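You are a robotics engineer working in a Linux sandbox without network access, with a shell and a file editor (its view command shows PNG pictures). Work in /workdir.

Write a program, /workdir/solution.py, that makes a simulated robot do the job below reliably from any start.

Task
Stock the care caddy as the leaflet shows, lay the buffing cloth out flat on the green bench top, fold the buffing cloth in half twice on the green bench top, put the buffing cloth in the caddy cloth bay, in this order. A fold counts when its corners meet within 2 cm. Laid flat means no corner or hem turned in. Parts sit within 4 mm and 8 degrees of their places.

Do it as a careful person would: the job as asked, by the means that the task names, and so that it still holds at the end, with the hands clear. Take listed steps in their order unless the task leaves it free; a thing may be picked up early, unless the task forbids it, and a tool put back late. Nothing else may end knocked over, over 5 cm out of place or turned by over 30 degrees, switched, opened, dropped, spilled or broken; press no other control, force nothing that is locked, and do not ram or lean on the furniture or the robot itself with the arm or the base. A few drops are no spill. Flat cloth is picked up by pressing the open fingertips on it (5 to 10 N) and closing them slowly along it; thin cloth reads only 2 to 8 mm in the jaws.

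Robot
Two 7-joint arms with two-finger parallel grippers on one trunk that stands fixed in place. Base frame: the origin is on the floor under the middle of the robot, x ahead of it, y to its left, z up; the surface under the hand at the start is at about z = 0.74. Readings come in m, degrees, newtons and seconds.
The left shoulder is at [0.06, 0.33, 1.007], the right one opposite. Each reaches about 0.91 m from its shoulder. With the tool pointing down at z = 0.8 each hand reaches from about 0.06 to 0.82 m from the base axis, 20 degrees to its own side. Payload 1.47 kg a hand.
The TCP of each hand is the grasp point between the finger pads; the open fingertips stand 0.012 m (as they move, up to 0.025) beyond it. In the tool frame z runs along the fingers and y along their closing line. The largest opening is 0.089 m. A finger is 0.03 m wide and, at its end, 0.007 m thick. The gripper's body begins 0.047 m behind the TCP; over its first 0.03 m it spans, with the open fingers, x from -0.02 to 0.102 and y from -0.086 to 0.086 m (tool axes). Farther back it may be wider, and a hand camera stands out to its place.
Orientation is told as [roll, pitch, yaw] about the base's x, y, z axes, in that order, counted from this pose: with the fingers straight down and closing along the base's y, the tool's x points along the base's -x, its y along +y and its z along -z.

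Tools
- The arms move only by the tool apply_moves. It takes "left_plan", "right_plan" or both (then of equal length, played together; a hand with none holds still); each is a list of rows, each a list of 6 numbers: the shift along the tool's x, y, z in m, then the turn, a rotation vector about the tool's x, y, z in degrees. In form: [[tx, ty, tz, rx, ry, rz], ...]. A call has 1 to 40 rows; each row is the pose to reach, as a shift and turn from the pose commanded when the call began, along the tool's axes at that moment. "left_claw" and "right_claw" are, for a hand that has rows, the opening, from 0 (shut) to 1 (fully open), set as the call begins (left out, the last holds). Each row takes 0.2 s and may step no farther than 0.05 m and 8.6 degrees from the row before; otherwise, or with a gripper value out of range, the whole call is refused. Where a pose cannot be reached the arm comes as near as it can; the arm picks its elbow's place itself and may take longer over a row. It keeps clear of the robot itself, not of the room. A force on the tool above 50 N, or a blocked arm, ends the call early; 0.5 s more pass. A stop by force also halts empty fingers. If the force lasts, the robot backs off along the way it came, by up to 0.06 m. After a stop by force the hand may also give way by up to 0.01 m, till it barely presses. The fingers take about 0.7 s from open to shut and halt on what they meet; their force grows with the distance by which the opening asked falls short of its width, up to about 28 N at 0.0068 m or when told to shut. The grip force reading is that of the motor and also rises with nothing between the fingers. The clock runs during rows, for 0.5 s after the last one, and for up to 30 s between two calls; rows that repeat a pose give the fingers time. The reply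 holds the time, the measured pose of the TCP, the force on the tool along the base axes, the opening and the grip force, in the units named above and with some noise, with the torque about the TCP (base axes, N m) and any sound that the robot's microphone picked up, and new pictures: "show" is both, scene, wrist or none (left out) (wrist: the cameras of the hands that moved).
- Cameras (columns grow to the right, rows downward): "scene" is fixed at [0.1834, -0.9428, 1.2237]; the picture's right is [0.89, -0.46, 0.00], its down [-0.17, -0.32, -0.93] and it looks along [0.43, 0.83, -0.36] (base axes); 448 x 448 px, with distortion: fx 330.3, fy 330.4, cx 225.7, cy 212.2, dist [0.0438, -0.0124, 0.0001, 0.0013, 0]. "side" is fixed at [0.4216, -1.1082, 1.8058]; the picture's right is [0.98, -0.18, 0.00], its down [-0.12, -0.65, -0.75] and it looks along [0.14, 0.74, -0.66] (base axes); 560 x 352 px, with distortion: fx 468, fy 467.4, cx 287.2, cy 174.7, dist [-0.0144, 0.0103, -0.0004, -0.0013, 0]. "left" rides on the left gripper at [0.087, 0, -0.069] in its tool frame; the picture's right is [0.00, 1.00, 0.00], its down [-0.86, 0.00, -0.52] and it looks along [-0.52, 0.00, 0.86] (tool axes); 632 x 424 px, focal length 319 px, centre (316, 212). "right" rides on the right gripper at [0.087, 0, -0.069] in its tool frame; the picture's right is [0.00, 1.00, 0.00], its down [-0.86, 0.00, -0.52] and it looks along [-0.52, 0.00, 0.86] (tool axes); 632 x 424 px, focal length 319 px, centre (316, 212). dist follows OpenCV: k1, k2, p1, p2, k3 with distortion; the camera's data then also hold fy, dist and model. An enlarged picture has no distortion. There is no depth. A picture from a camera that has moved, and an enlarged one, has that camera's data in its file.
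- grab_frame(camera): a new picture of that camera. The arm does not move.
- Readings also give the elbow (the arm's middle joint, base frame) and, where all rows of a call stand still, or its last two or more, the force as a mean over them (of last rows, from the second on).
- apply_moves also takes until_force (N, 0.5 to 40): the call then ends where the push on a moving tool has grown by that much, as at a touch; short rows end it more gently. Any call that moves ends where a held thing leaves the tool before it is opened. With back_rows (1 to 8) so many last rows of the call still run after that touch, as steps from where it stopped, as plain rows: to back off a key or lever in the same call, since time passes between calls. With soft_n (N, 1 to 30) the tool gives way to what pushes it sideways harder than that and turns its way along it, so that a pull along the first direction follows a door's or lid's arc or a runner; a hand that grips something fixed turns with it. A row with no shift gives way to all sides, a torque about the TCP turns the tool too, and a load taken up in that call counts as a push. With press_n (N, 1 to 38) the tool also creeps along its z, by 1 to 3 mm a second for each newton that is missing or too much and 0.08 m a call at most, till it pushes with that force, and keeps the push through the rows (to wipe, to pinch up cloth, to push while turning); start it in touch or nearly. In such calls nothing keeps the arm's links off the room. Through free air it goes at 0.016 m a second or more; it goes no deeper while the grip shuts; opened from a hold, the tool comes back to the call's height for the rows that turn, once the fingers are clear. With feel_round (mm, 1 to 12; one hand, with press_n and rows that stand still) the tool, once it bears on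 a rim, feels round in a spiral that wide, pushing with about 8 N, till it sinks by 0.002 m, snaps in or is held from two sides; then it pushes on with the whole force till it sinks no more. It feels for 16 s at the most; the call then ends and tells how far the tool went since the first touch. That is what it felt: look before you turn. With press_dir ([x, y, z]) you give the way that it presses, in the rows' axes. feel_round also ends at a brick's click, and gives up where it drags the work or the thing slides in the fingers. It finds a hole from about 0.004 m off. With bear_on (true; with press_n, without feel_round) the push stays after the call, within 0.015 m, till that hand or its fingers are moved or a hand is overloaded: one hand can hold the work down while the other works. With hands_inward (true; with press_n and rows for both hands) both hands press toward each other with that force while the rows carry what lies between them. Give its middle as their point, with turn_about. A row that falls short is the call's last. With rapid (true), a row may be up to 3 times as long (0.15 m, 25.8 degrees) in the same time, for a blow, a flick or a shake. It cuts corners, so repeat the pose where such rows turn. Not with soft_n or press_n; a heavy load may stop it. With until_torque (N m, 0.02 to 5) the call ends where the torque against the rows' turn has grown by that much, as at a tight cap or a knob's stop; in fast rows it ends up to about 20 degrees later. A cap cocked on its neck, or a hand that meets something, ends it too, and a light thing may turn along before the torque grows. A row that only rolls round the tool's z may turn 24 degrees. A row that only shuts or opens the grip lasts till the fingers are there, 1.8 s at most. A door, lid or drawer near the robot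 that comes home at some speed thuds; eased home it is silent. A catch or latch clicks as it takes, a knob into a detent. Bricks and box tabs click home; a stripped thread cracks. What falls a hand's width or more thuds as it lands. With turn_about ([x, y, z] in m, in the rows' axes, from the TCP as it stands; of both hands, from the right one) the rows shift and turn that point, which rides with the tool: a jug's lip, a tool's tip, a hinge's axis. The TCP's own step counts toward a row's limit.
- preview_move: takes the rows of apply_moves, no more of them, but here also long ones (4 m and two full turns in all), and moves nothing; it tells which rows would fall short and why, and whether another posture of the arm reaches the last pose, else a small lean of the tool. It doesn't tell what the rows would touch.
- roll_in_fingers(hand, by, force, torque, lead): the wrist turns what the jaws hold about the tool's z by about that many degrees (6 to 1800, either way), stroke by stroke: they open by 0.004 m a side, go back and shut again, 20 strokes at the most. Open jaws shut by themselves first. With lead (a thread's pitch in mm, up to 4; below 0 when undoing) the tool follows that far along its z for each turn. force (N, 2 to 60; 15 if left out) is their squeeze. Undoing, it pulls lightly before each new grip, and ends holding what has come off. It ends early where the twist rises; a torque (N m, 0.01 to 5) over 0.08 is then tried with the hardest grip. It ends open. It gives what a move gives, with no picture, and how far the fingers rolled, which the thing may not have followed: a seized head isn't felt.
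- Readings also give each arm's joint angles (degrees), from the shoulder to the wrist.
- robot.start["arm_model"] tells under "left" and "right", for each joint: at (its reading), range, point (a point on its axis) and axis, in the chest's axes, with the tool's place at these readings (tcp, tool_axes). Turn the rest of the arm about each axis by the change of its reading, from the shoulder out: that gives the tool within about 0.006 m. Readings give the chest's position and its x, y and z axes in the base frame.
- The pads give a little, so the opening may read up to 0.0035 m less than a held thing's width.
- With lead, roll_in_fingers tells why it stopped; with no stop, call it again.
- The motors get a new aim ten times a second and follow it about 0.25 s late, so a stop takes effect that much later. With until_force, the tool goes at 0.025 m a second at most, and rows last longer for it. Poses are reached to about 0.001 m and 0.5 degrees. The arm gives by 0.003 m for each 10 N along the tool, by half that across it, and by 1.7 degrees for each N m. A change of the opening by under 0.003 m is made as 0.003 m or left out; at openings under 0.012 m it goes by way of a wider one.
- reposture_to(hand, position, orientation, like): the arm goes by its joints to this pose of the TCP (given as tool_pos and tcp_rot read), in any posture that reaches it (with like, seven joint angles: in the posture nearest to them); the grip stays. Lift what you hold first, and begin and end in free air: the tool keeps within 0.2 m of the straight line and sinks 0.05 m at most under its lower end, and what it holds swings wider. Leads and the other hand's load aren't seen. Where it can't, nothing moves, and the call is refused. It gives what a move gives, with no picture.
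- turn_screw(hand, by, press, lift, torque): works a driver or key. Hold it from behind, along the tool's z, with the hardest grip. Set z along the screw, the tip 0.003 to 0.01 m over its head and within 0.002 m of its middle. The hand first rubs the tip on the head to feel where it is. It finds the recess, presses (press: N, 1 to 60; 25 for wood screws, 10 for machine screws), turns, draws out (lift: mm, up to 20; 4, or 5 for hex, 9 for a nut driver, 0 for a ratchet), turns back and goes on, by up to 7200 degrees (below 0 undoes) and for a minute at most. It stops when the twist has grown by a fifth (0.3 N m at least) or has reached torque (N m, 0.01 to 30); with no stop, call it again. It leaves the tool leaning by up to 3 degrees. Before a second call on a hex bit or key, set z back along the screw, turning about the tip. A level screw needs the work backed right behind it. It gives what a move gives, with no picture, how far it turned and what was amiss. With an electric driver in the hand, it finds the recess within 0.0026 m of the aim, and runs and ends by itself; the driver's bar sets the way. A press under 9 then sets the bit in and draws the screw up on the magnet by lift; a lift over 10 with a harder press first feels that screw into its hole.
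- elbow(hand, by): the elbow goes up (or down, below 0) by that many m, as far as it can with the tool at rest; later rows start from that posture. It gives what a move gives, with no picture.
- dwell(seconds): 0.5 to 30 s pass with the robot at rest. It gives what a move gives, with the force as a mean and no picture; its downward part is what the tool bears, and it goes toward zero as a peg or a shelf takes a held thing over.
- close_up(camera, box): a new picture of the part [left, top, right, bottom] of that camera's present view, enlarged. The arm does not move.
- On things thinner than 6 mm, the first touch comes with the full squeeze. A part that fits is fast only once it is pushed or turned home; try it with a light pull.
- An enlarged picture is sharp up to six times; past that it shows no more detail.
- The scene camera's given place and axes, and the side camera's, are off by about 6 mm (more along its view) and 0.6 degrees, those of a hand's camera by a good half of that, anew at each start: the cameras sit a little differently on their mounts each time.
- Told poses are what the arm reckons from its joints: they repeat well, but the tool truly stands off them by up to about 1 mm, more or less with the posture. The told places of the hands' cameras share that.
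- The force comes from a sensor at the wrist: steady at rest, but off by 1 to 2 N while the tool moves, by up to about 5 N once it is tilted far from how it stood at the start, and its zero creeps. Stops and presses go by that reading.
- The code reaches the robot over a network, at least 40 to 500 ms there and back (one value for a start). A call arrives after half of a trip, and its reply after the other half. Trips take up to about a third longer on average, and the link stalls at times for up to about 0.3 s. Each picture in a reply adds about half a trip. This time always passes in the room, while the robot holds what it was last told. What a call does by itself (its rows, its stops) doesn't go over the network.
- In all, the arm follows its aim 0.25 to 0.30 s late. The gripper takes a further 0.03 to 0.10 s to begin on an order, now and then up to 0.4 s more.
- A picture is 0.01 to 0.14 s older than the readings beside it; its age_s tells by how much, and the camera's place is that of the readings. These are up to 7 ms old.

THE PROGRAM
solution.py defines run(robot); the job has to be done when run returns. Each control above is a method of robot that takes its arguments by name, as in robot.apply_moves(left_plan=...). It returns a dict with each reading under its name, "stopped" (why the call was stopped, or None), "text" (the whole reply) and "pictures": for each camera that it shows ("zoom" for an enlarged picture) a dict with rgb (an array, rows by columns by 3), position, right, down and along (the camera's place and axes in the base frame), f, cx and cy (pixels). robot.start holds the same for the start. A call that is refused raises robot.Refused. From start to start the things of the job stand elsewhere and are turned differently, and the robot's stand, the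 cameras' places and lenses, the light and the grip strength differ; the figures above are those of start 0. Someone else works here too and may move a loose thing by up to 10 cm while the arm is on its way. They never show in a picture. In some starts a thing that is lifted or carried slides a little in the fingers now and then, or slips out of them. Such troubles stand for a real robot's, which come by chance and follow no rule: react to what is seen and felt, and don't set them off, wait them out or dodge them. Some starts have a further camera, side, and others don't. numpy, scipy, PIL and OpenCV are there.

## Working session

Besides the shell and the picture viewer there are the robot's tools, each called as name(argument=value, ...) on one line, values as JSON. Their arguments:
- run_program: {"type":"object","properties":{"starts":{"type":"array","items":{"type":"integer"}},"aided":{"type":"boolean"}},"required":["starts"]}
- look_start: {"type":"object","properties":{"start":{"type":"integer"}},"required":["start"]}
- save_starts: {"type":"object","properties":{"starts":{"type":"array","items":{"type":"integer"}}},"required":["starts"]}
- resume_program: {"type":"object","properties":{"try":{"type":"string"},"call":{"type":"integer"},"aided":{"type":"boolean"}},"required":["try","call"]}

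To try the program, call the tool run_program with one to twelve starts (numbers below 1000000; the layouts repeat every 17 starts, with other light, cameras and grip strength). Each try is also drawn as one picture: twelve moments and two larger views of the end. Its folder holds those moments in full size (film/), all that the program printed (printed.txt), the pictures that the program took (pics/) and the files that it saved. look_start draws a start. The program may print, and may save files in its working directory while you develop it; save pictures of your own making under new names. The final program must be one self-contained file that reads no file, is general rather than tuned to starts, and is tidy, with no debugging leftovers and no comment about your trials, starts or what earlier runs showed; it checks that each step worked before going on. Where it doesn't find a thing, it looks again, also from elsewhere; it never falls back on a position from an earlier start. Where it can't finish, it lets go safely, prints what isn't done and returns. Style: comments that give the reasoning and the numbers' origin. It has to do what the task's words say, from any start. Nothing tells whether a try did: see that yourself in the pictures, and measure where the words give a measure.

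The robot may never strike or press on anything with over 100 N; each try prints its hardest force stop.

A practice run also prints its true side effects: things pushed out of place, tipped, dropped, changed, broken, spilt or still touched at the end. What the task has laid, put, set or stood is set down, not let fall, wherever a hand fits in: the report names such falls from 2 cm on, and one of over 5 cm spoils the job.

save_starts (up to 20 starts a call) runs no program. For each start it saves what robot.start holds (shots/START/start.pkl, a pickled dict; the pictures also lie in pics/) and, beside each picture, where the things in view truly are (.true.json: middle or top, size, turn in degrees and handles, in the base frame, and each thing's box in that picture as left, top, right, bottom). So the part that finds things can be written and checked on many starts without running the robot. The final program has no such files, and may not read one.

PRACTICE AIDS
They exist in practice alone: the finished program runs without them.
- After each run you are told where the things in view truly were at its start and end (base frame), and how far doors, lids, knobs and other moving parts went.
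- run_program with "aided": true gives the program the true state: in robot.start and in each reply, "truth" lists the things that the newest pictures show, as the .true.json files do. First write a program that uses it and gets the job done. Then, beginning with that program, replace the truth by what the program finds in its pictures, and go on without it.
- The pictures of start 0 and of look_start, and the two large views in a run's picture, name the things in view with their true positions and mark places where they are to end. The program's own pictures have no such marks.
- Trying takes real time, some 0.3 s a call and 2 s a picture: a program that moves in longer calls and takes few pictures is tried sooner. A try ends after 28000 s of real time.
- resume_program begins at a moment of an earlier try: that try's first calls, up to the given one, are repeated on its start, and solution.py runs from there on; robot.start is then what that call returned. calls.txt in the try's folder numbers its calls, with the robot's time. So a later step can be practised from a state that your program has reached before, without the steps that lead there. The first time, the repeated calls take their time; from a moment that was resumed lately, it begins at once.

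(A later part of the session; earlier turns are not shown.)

View /workdir/v/a.png

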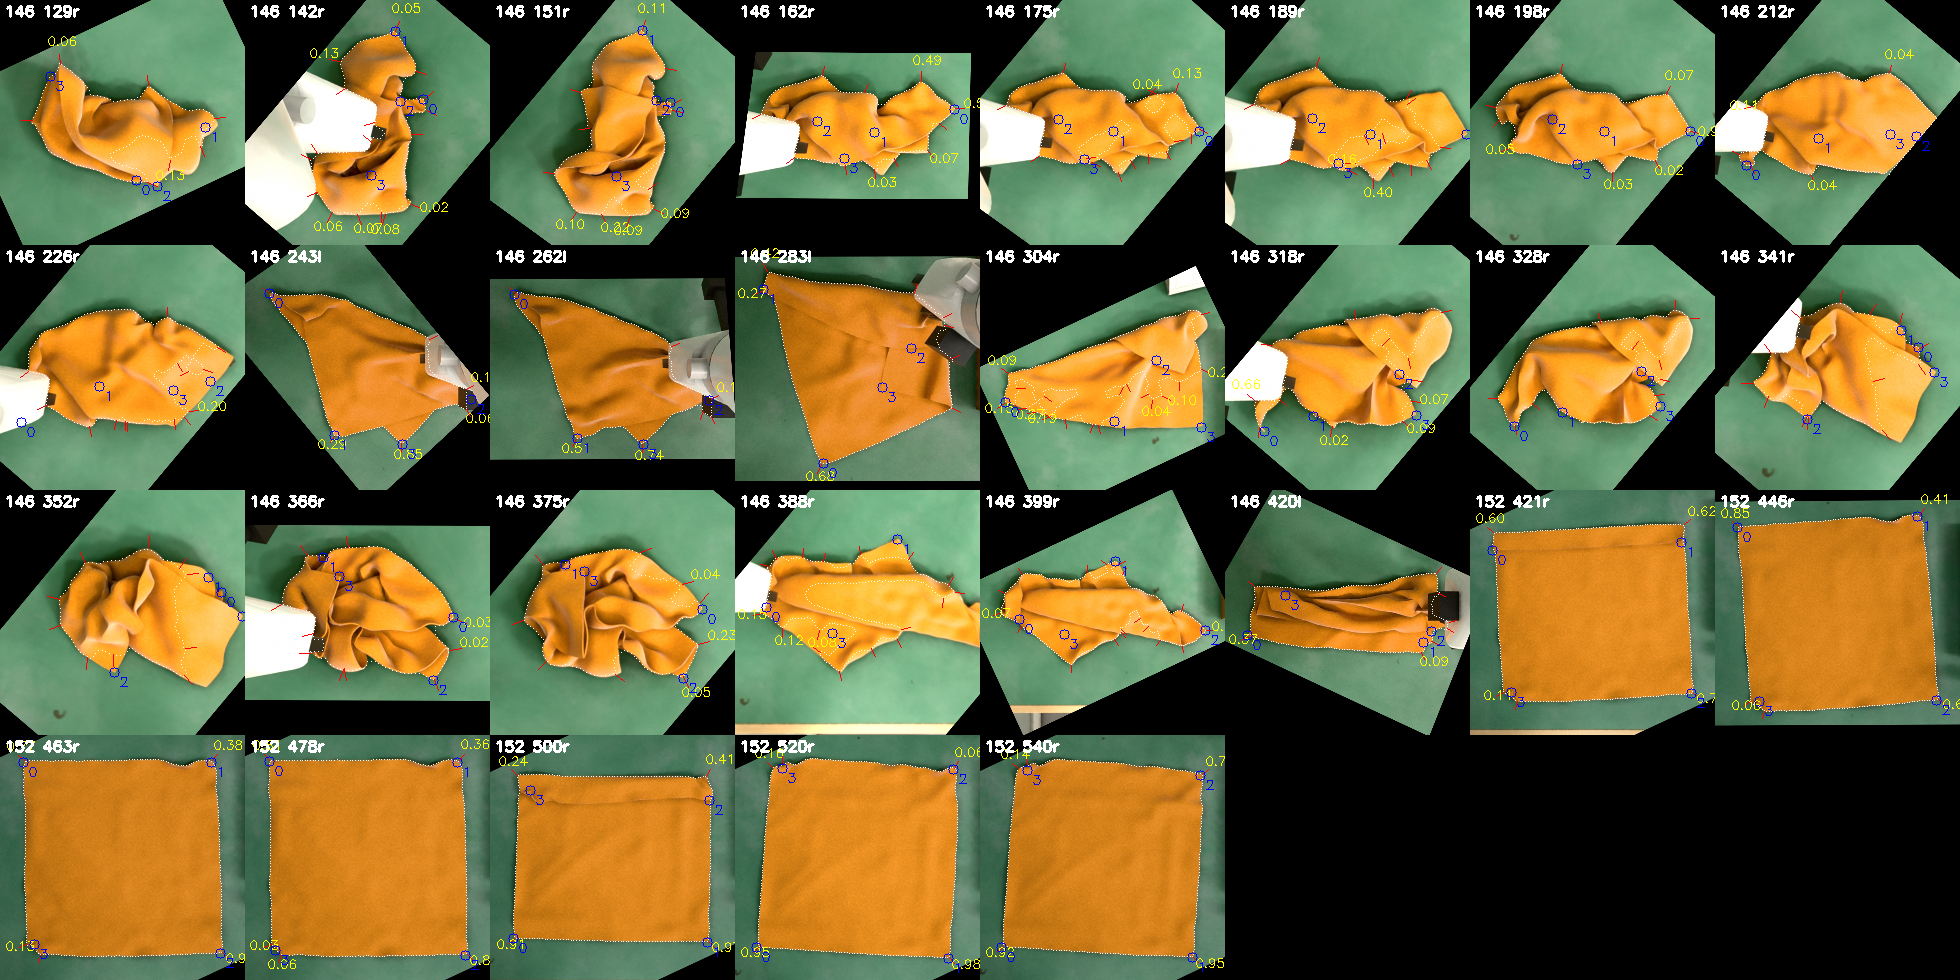

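```bash
cd /workdir && cp -r dev dev_bak21 && wc -l dev/[a-h]_*.py && cat dev/b_view.py
```

```text
   445 dev/a_motion.py
   209 dev/b_view.py
   475 dev/c_find.py
   289 dev/d_bench.py
   417 dev/e_stock.py
   183 dev/f_cloth.py
   914 dev/g_cloth.py
    15 dev/h_run.py
  2947 total


# ---------------------------------------------------------------------------
# Pictures
# ---------------------------------------------------------------------------
# Each camera has its own cast and brightness, so pictures are scaled till the
# green top has this colour. The paints are ranges of hue (degrees), saturation
# and brightness after that, measured on the things and widened for shadows.
GREEN_TOP = np.array([0.6, 1.0, 0.8], np.float32)
PAINTS = {
    "green": ((128, 172), (0.16, 0.72), (0.20, 1.9)),
    "wood": ((18, 42), (0.38, 0.70), (0.45, 2.3)),
    "orange": ((16, 39), (0.60, 1.00), (0.55, 9.0)),
    "yellow": ((38, 62), (0.55, 1.00), (0.45, 9.0)),
    "red": ((-15, 19), (0.62, 1.00), (0.30, 9.0)),
    "blue": ((198, 230), (0.40, 1.00), (0.35, 9.0)),
    "emerald": ((66, 156), (0.63, 1.00), (0.30, 2.2)),     # glossy: over wood it turns olive
    "grey": ((172, 260), (0.04, 0.40), (0.25, 2.1)),
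    "paper": ((-30, 330), (0.00, 0.20), (1.05, 9.0)),
    "white": ((-30, 330), (0.00, 0.26), (0.60, 9.0)),
    "black": ((-30, 330), (0.00, 1.00), (0.00, 1.25)),
}


class View:
    """A picture with its camera. `mount` is how the hand camera truly sits
    against its told place: a shift (m) and a turn (radians) in its own axes.
    `light` is the green top's colour in this camera, if already known."""

    def __init__(self, picture, mount=np.zeros(6), light=None, spare_light=None):
        self.rgb = np.ascontiguousarray(picture["rgb"])
        self.f, self.middle = picture["f"], np.array([picture["cx"], picture["cy"]])
        axes = np.column_stack([picture["right"], picture["down"], picture["along"]])
        self.told = np.array(picture["position"]), Rotation.from_matrix(axes).as_matrix()
        self.seat(mount)
        smooth = cv2.GaussianBlur(self.rgb.astype(np.float32), (0, 0), 0.8)    # against the grain
        if light is None:
            hue, saturation, value = cv2.split(cv2.cvtColor(smooth, cv2.COLOR_RGB2HSV))
            green = (hue > 115) & (hue < 180) & (saturation > 0.25) & (value > 40)
            light = np.median(smooth[green], 0) if green.mean() > 0.05 else spare_light
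        self.light = light
        self.smooth = smooth / 115 if light is None else smooth / light * GREEN_TOP
        self.hue, self.saturation, self.value = cv2.split(cv2.cvtColor(self.smooth, cv2.COLOR_RGB2HSV))
        self.hue[self.hue > 330] -= 360
        self.log = np.log(self.smooth + 0.2)               # in this, edges in shadow count as much
        self.free = np.ones(self.hue.shape, np.float32)    # 0 where the hand hides the room
        self.painted = {}

    def paint(self, name):
        """1 where the picture has that colour, else 0."""
        if name not in self.painted:
            mask = self.free > 0
            for channel, (low, high) in zip((self.hue, self.saturation, self.value), PAINTS[name]):
                mask &= (channel >= low) & (channel <= high)
            if name == "black":                # a glossy cap's top mirrors the lamp as grey
                mask &= (self.value < 0.75) | (self.saturation < 0.25)
            if name in ("black", "white"):     # as against the green top in shadow, or worn pale
                mask &= (self.hue < 128) | (self.hue > 172) | (self.saturation < 0.2) | (self.value < 0.2)
            self.painted[name] = mask.astype(np.float32)
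        return self.painted[name]

    def edges(self):
        """How sharply the colour changes at each pixel; all strong edges count alike."""
        slopes = np.dstack([cv2.Sobel(self.log, cv2.CV_32F, dx, 1 - dx, scale=0.125) for dx in (0, 1)])
        return np.minimum(np.linalg.norm(slopes, axis=2), 0.08)

    def without(self, bodies, margin=3, base=None):
        """A copy of `free` (or base) with these convex point sets blotted out."""
        mask = (self.free if base is None else base).copy()
        for points in bodies:
            rays = points - self.pos        # those that are nearly square to the camera's axis would project too far out
            points = points[rays @ self.axes[:, 2] > 0.1 * np.linalg.norm(rays, axis=1)]
            if len(points) > 2:
                hull = cv2.convexHull(self.project(points).round().astype(np.int32))
                cv2.fillConvexPoly(mask, hull, 0)
                if margin:
                    cv2.polylines(mask, [hull], True, 0, 2 * margin)
        return mask

    def seat(self, mount):
        pos, axes = self.told
        self.pos = pos + axes @ mount[:3]
        self.axes = axes @ Rotation.from_rotvec(mount[3:]).as_matrix()

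    def project(self, points):
        local = (np.asarray(points) - self.pos) @ self.axes
        return self.f * local[..., :2] / np.maximum(local[..., 2:], 1e-3) + self.middle - 0.5

    def onto(self, pixels, z):
        """Where the rays through these pixels meet the level z."""
        flat = (np.asarray(pixels, float) + 0.5 - self.middle) / self.f
        rays = np.concatenate([flat, np.ones(flat.shape[:-1] + (1,))], -1) @ self.axes.T
        return self.pos + rays * (z - self.pos[2]) / rays[..., 2:]

    def inside(self, pixels, border=0):
        height, width = self.rgb.shape[:2]
        return ((pixels[..., 0] >= border) & (pixels[..., 0] <= width - 1 - border)
                & (pixels[..., 1] >= border) & (pixels[..., 1] <= height - 1 - border))

    @staticmethod
    def sample(image, pixels):
        """The image's values at these pixels (any shape), 0 outside."""
        flat = np.asarray(pixels, np.float32).reshape(-1, 2)
        padded = np.vstack([flat, np.zeros((1000 - len(flat) % 1000, 2), np.float32)]).reshape(-1, 1000, 2)
        values = cv2.remap(image, np.clip(padded, -9, 9000), None, cv2.INTER_LINEAR)
        return values.reshape((-1,) + image.shape[2:])[:len(flat)].reshape(
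            pixels.shape[:-1] + image.shape[2:])


def hand_view(rig, hand, reply=None):
    """A new picture of that hand's camera (or the reply's), with the fingers blotted out."""
    reply = reply or rig.call("grab_frame", camera=hand)
    if "zoom" in reply["pictures"]:         # an enlarged picture is exposed on its own
        view = View(reply["pictures"]["zoom"], rig.mount[hand], spare_light=rig.light.get(hand))
    else:
        view = View(reply["pictures"][hand], rig.mount[hand], rig.light.get(hand))
        rig.light[hand] = view.light
    pos, rot = rig.pose(hand)
    fingers = [pos + box_points(box, 0.02) @ rot.T for box in hand_boxes(rig.opening(hand))[:10]]
    # Until the camera's mount is measured, the fingers may stand 12 px off.
    view.free = view.without(fingers, margin=4 if rig.mount[hand].any() else 14)
    return view


def climb(score, start, steps, rounds=3):
    """Local search for the best score; `score` takes many rows of parameters at once."""
    offsets = np.indices([3] * len(start)).reshape(len(start), -1).T - 1
    offsets = offsets[np.argsort(np.abs(offsets).sum(1))]      # staying put wins a tie
    best, steps = np.array(start, float), np.array(steps, float)
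    while rounds:
        values = score(best + offsets * steps)
        best = best + offsets[np.argmax(values)] * steps
        if np.argmax(values) == 0:
            steps, rounds = steps / 2, rounds - 1
    return best, float(values.max())


def placed(poses, local):
    """Local points put at many level poses (rows of x, y, yaw in radians)."""
    poses = np.asarray(poses, np.float32)
    local = np.asarray(local, np.float32)
    cos, sin = np.cos(poses[..., 2:]), np.sin(poses[..., 2:])
    x = poses[..., :1] + cos * local[:, 0] - sin * local[:, 1]
    y = poses[..., 1:2] + sin * local[:, 0] + cos * local[:, 1]
    return np.stack([x, y, np.broadcast_to(local[:, 2], x.shape)], -1)


def share(view, image, points, least=0.25):
    """For each row of points, the mean of `image` over those in sight; too
    few in sight count as that many, which lowers the result."""
    pixels = view.project(points)
    seen = view.sample(view.free, pixels)
    return (view.sample(image, pixels) * seen).sum(-1) / np.maximum(seen.sum(-1), least * seen.shape[-1])


def level_grid(low, high, cell, z):
    """Points of a level grid; the first index runs along x, the second along y."""
    cell = np.broadcast_to(cell, 2)
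    x, y = np.meshgrid(*(np.arange(low[i], high[i], cell[i]) for i in (0, 1)), indexing="ij")
    return np.stack([x, y, np.full_like(x, z)], -1)


def edge_pixels(view, points):
    """Pixels and unit normals of edges, each given as a point and a second one along it."""
    pixels = view.project(points[:, 0])
    along = view.project(points[:, 1]) - pixels
    normals = np.stack([along[:, 1], -along[:, 0]], 1)
    return pixels, normals / np.maximum(np.linalg.norm(normals, axis=1, keepdims=True), 1e-9)


def find_edges(view, image, points, outward, reach, signed=True):
    """Look for a step in `image` across a model's outline. `points` lie on the
    outline, `outward` points off it. Gives, for each point, the step's pixel,
    the outline's normal in the picture and the step's strength (0: none).
    A signed step has to rise outward; else any change of colour counts."""
    pixels, normals = edge_pixels(view, points)
    off = view.project(points[:, 0] + 0.001 * outward) - pixels
    normals *= np.where((normals * off).sum(1) < 0, -1, 1)[:, None]
    offsets = np.arange(-reach - 1, reach + 1.01, 0.5)
    lines = pixels[:, None] + offsets[:, None] * normals[:, None]
    profile = view.sample(image, lines)
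    slope = profile[:, 2:] - profile[:, :-2]
    slope = slope if signed else np.linalg.norm(slope, axis=-1)
    # Of two like steps the nearer is preferred.
    best = np.argmax((slope * (1 - 0.4 * (offsets[1:-1] / (reach + 1)) ** 2))[:, 1:-1], axis=1) + 1
    index = np.arange(len(best))
    before, peak, after = (slope[index, best + k] for k in (-1, 0, 1))
    shift = np.clip(0.25 * (after - before) / np.maximum(2 * peak - before - after, 1e-6), -0.5, 0.5)
    seen = view.inside(lines[:, 0], 1) & view.inside(lines[:, -1], 1) & (peak >= before) & (peak >= after)
    found = pixels + (offsets[best + 1] + shift)[:, None] * normals
    return found, normals, np.where(seen, np.maximum(peak, 0), 0)


def circle_outline(centre, radius, count):
    """Points on a level circle (each with a second one a little along it), and their outward directions."""
    angles = np.arange(count) * 2 * np.pi / count
    out = np.stack([np.cos(angles), np.sin(angles), np.zeros(count)], 1)
    points = np.asarray(centre) + radius * out
    return np.stack([points, points + 0.001 * np.cross(UP, out)], 1), out


def line_outline(start, end, outward, count):
    start, end = np.asarray(start, float), np.asarray(end, float)
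    points = start + np.linspace(0.1, 0.9, count)[:, None] * (end - start)
    return np.stack([points, points + 0.001 * unit(end - start)], 1), np.tile(outward, (count, 1))


def joined(parts):
    return np.concatenate([p[0] for p in parts]), np.concatenate([p[1] for p in parts])
```

```bash
cd /workdir && cat dev/f_cloth.py && cat dev/h_run.py
```

```text
# ---------------------------------------------------------------------------
# The cloth as seen from above
# ---------------------------------------------------------------------------
SIDE = 0.294        # the cloth is a square of this side (measured in pictures)


def cross2(a, b):
    return a[..., 0] * b[..., 1] - a[..., 1] * b[..., 0]


class Tip:
    """A point that sticks out of the outline. `inward` halves its angle, and
    `merit` is near 1 for one of the cloth's own corners that lies flat and alone."""

    def __init__(self, point, inward, angle, merit):
        self.point, self.inward, self.angle, self.merit = point, inward, angle, merit


class Outline:
    """The cloth's outline on the level z: `points` run round it 1 mm apart, counter-clockwise."""

    CELL = 0.001

    def __init__(self, view, pixels, mask, z):
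        self.view, self.pixels, self.z = view, pixels, z
        self.sight = cv2.erode(mask, np.ones((5, 5)), borderValue=0)
        rim = max(cv2.findContours(pixels, cv2.RETR_EXTERNAL, cv2.CHAIN_APPROX_NONE)[0], key=len)[:, 0]
        self.whole = view.sample(self.sight, rim).min() > 0.5
        points = ndimage.gaussian_filter1d(view.onto(rim, z)[:, :2], 1.0, axis=0, mode="wrap")
        self.area = cross2(points, np.roll(points, -1, 0)).sum() / 2
        points, self.area = points[::1 if self.area > 0 else -1], abs(self.area)
        closed = np.vstack([points, points[:1]])
        run = np.r_[0, np.cumsum(np.linalg.norm(np.diff(closed, axis=0), axis=1))]
        steps = np.arange(0, run[-1], self.CELL)
        self.points = np.stack([np.interp(steps, run, closed[:, i]) for i in (0, 1)], 1)
        self.middle = at((self.points.min(0) + self.points.max(0)) / 2, z)
        moments = cv2.moments(self.points.astype(np.float32) * 1000)
        self.centre = np.array([moments["m10"] / moments["m00"] / 1000, moments["m01"] / moments["m00"] / 1000, z])

    @staticmethod
    def orange(view):
        return (view.hue > 14) & (view.hue < 40) & (view.saturation > 0.52)

    @staticmethod
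    def paint(view, mask, wood):
        """The cloth's pixels, or None. Its rounded edges shine pale, so the orange is grown by a little
        into whatever is redder than green. The caddy's `wood` has the same hue, but not half the colour."""
        red, green, blue = cv2.split(view.smooth)
        orange = Outline.orange(view) & (mask > 0.5)
        pure = orange & (view.saturation > 0.8) & (red - blue > 0.9)
        if not pure.any():
            return None
        colour = (red - blue) / np.median((red - blue)[pure])
        orange &= (colour > 0.2) & (~wood | ((view.saturation > 0.7) & (colour > 0.55)))
        orange = cv2.morphologyEx(orange.astype(np.uint8), cv2.MORPH_OPEN, np.ones((3, 3)))
        reach = 2 * int(view.f / 110) + 1
        pixels = orange | (cv2.dilate(orange, np.ones((reach, reach))) & (red > 1.1 * green) & (colour > 0.1) & (mask > 0.5) & ~wood)
        pixels = cv2.morphologyEx(pixels, cv2.MORPH_CLOSE, np.ones((reach, reach)))     # over the shade in a crease
        count, labels, stats, _ = cv2.connectedComponentsWithStats(pixels)
        if count < 2 or stats[1:, cv2.CC_STAT_AREA].max() < (view.f / 15) ** 2:
            return None
        return ndimage.binary_fill_holes(labels == 1 + np.argmax(stats[1:, cv2.CC_STAT_AREA])).astype(np.uint8)

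    def covers(self, points):
        return self.view.sample(self.pixels.astype(np.float32), self.view.project(points))

    def bite(self, point, closing, opening):
        """The place nearest to the point where fingers that close along that heading
        stand wholly on the cloth (they are 7 mm thick and 30 mm wide); or None."""
        along, across = (opening / 2 + 0.011) * heading(closing), heading(closing + 90)
        probes = np.array([a * along + b * across for a, b in
                           ((1, 0.005), (1, -0.005), (-1, 0.005), (-1, -0.005), (0, 0.015), (0, -0.015))])
        places = at(point, self.z) + level_grid((-0.07, -0.07), (0.07, 0.07), 0.0015, 0).reshape(-1, 3)
        places = places[self.covers(places[:, None] + probes).min(1) > 0.5]
        return places[np.argmin(np.linalg.norm(places - point, axis=1))] if len(places) else None

    def creased(self, point, radius=0.018):
        """The share of the cloth round this point that is a hem or crease lying over other cloth. There
        the brightness changes by over 3 % in a millimetre; on smooth cloth by half that at most."""
        patch = self.view.project(point + level_grid((-radius,) * 2, (radius,) * 2, 0.0005, 0))
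        bright = cv2.GaussianBlur(self.view.sample(self.view.log, patch)[..., :2].mean(2), (0, 0), 1.4)
        inner = cv2.erode(self.view.sample(self.pixels, patch), cv2.getStructuringElement(cv2.MORPH_ELLIPSE, (13, 13)))
        return ((np.hypot(*np.gradient(bright)) > 0.015) * inner).sum() / max(inner.sum(), 400)

    def seams(self):
        """The points (0.7 mm apart) where a hem or a ridge shows within the outline. A hem is a line of 1 to 2 mm
        that is a few per cent darker or paler; summed over 20 mm, it stands well out of the grain."""
        cell = 0.0007
        grid = level_grid(self.points.min(0), self.points.max(0), cell, self.z)
        pixels = self.view.project(grid)
        inside = self.view.sample(self.pixels * self.sight, pixels) > 0.99
        depth = cv2.distanceTransform(np.pad(inside, 1).astype(np.uint8), cv2.DIST_L2, 3)[1:-1, 1:-1] * cell
        bright = self.view.sample(self.view.log, pixels)[..., :2].mean(2)
        inner = (depth > 0.003).astype(np.float32)
        fine, coarse = (cv2.GaussianBlur(bright * inner, (0, 0), s) / (cv2.GaussianBlur(inner, (0, 0), s) + 1e-6) for s in (1, 3))
        normals = np.array([heading(angle) for angle in range(0, 180, 12)])
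        offsets, lines = np.indices((31, 31)).transpose(1, 2, 0) - 15, []
        for normal in normals[:, :2]:
            kernel = np.exp(-(offsets @ normal) ** 2 / 1.2 - cross2(offsets, normal) ** 2 / 128)
            lines.append(np.abs(cv2.filter2D((fine - coarse) * inner, -1, kernel / kernel.sum())))
        strength = np.max(lines, 0) * (depth > 0.006)
        grain = np.median(strength[depth > 0.006])
        labels, count = ndimage.label(strength > 2.1 * grain, np.ones((3, 3)))
        found = np.r_[False, ndimage.maximum(strength, labels, np.arange(1, count + 1)) > 3.2 * grain][labels]
        return grid[found]

    def flaps(self):
        """Where a hem may lie turned in, the likeliest first: near each corner and the middle of each side, a point
        0.018 m within the seams there (room for two fingertips), and the heading outward across them."""
        seams, flaps = self.seams(), []
        corners = np.c_[cv2.boxPoints(cv2.minAreaRect(self.points.astype(np.float32))), np.full(4, self.z)]
        for site, radius in [(c, 0.1) for c in corners] + [(m, 0.075) for m in (corners + np.roll(corners, 1, 0)) / 2]:
            near = seams[np.linalg.norm(seams - site, axis=1) < radius]
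            if len(near) > 200:
                middle = near.mean(0)
                along, way = np.linalg.svd(near - middle, full_matrices=False)[2][:2]
                way *= np.sign(way @ (middle - self.centre))
                lane = near[np.abs((near - middle) @ along) < 0.018] - middle
                if len(lane):
                    flaps.append((len(near) * radius ** 3, middle + (np.percentile(lane @ way, 3) - 0.018) * way, bearing(way)))
        return [flap for _, *flap in sorted(flaps, key=lambda f: -f[0])]

    def tips(self):
        """Every bulge of the outline. An own corner has straight hems that meet sharply at a
        right angle, and no crease close by; where a fold ends, the outline is rounded."""
        points, count = self.points, len(self.points)
        back, ahead = np.roll(points, 9, 0) - points, np.roll(points, -9, 0) - points
        angles = np.degrees(np.arctan2(cross2(ahead, back), (ahead * back).sum(1))) % 360
        sharpest = (angles == ndimage.minimum_filter1d(angles, 17, mode="wrap")) & (angles < 152)
        tips = []
        clear = self.view.sample(self.sight, self.view.project(np.c_[points, np.full(count, self.z)])) > 0.99
        for i in np.flatnonzero(sharpest & ndimage.minimum_filter1d(clear, 21, mode="wrap")):
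            ways, feet, bends = [], [], []
            for sense in (1, -1):
                hem = points[(i + sense * np.arange(3, 20)) % count]
                _, spread, axes = np.linalg.svd(hem - hem.mean(0))
                ways.append(axes[0] * np.sign(axes[0] @ (hem[-1] - hem[0])))
                feet.append(hem.mean(0))
                bends.append(spread[1] / np.sqrt(len(hem)))
            angle = np.degrees(np.arctan2(cross2(*ways), ways[0] @ ways[1])) % 360
            inward = at(turn(UP, np.radians(angle / 2))[:2, :2] @ ways[0], 0)
            meet = feet[0] + ways[0] * cross2(feet[1] - feet[0], ways[1]) / max(cross2(*ways), 0.2)
            blunt = np.linalg.norm(points - meet, axis=1).min()
            creased = self.creased(at(points[i], self.z) + 0.018 * inward)
            merit = np.exp(-((angle - 90) / 25) ** 2 - (max(blunt - 0.0012, 0) / 0.0015) ** 2
                           - (max(bends) / 0.0008) ** 2 - (creased / 0.15) ** 2)
            tip = Tip(at(meet if blunt < 0.003 else points[i], self.z), inward, angle, merit)
            tip.info = blunt, max(bends), creased
            tips.append(tip)
        return tips

    def middles(self):
        """The middles of the quadrangle's sides; each lies before the corner of the same number."""
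        corners = self.quadrangle()[0]
        return (corners + np.roll(corners, 1, 0)) / 2

    def side(self, way):
        """The middle of the quadrangle's side that faces that way, and its outward normal."""
        corners, middles = self.quadrangle()[0], self.middles()
        i = np.argmax(middles @ way)
        return at(middles[i], BENCH), unit(np.cross(corners[i] - corners[i - 1], UP))

    def quadrangle(self):
        """The four corners of the quadrangle that follows the outline best, in its
        order, and how far from it the outline strays at most."""
        hull = cv2.convexHull(self.points.astype(np.float32))
        corners = cv2.boxPoints(cv2.minAreaRect(hull)).astype(float)
        corners = corners[::1 if cross2(corners[1] - corners[0], corners[2] - corners[1]) > 0 else -1]
        for _ in range(3):
            ways = np.array([unit(b - a) for a, b in zip(corners, np.roll(corners, -1, 0))])
            nearest = np.argmin(np.abs(cross2(ways, self.points[:, None] - corners)), 1)
            if np.bincount(nearest, minlength=4).min() < 20:
                return np.c_[corners, np.full(4, self.z)], 1.0
            lines = [cv2.fitLine(self.points[nearest == k].astype(np.float32) * 1000, cv2.DIST_HUBER, 0, 0.01, 0.01)[:, 0]
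                     for k in range(4)]
            corners = np.array([a[2:] + a[:2] * cross2(b[2:] - a[2:], b[:2]) / cross2(a[:2], b[:2])
                                for a, b in zip(np.roll(lines, 1, 0), lines)], float) / 1000
        ways = np.array([unit(b - a) for a, b in zip(corners, np.roll(corners, -1, 0))])
        stray = np.abs(cross2(ways, self.points[:, None] - corners)).min(1).max()
        missing = np.linalg.norm(self.points[:, None] - corners, axis=2).min(0).max()
        return np.c_[corners, np.full(4, self.z)], max(stray, missing)


# ---------------------------------------------------------------------------
# The job
# ---------------------------------------------------------------------------
def run(robot):
    bench, undone = Bench(robot), "stocking the caddy, and all that is to be done with the cloth"
    try:
        bench.look_round()
        Stocker(bench).stock()
        undone = "folding the cloth and putting it away"
        Cloth(bench).stow()
    except (Failed, robot.Refused) as trouble:
        print(f"Not done: {undone}; {trouble}.")
    bench.stand_back()
```

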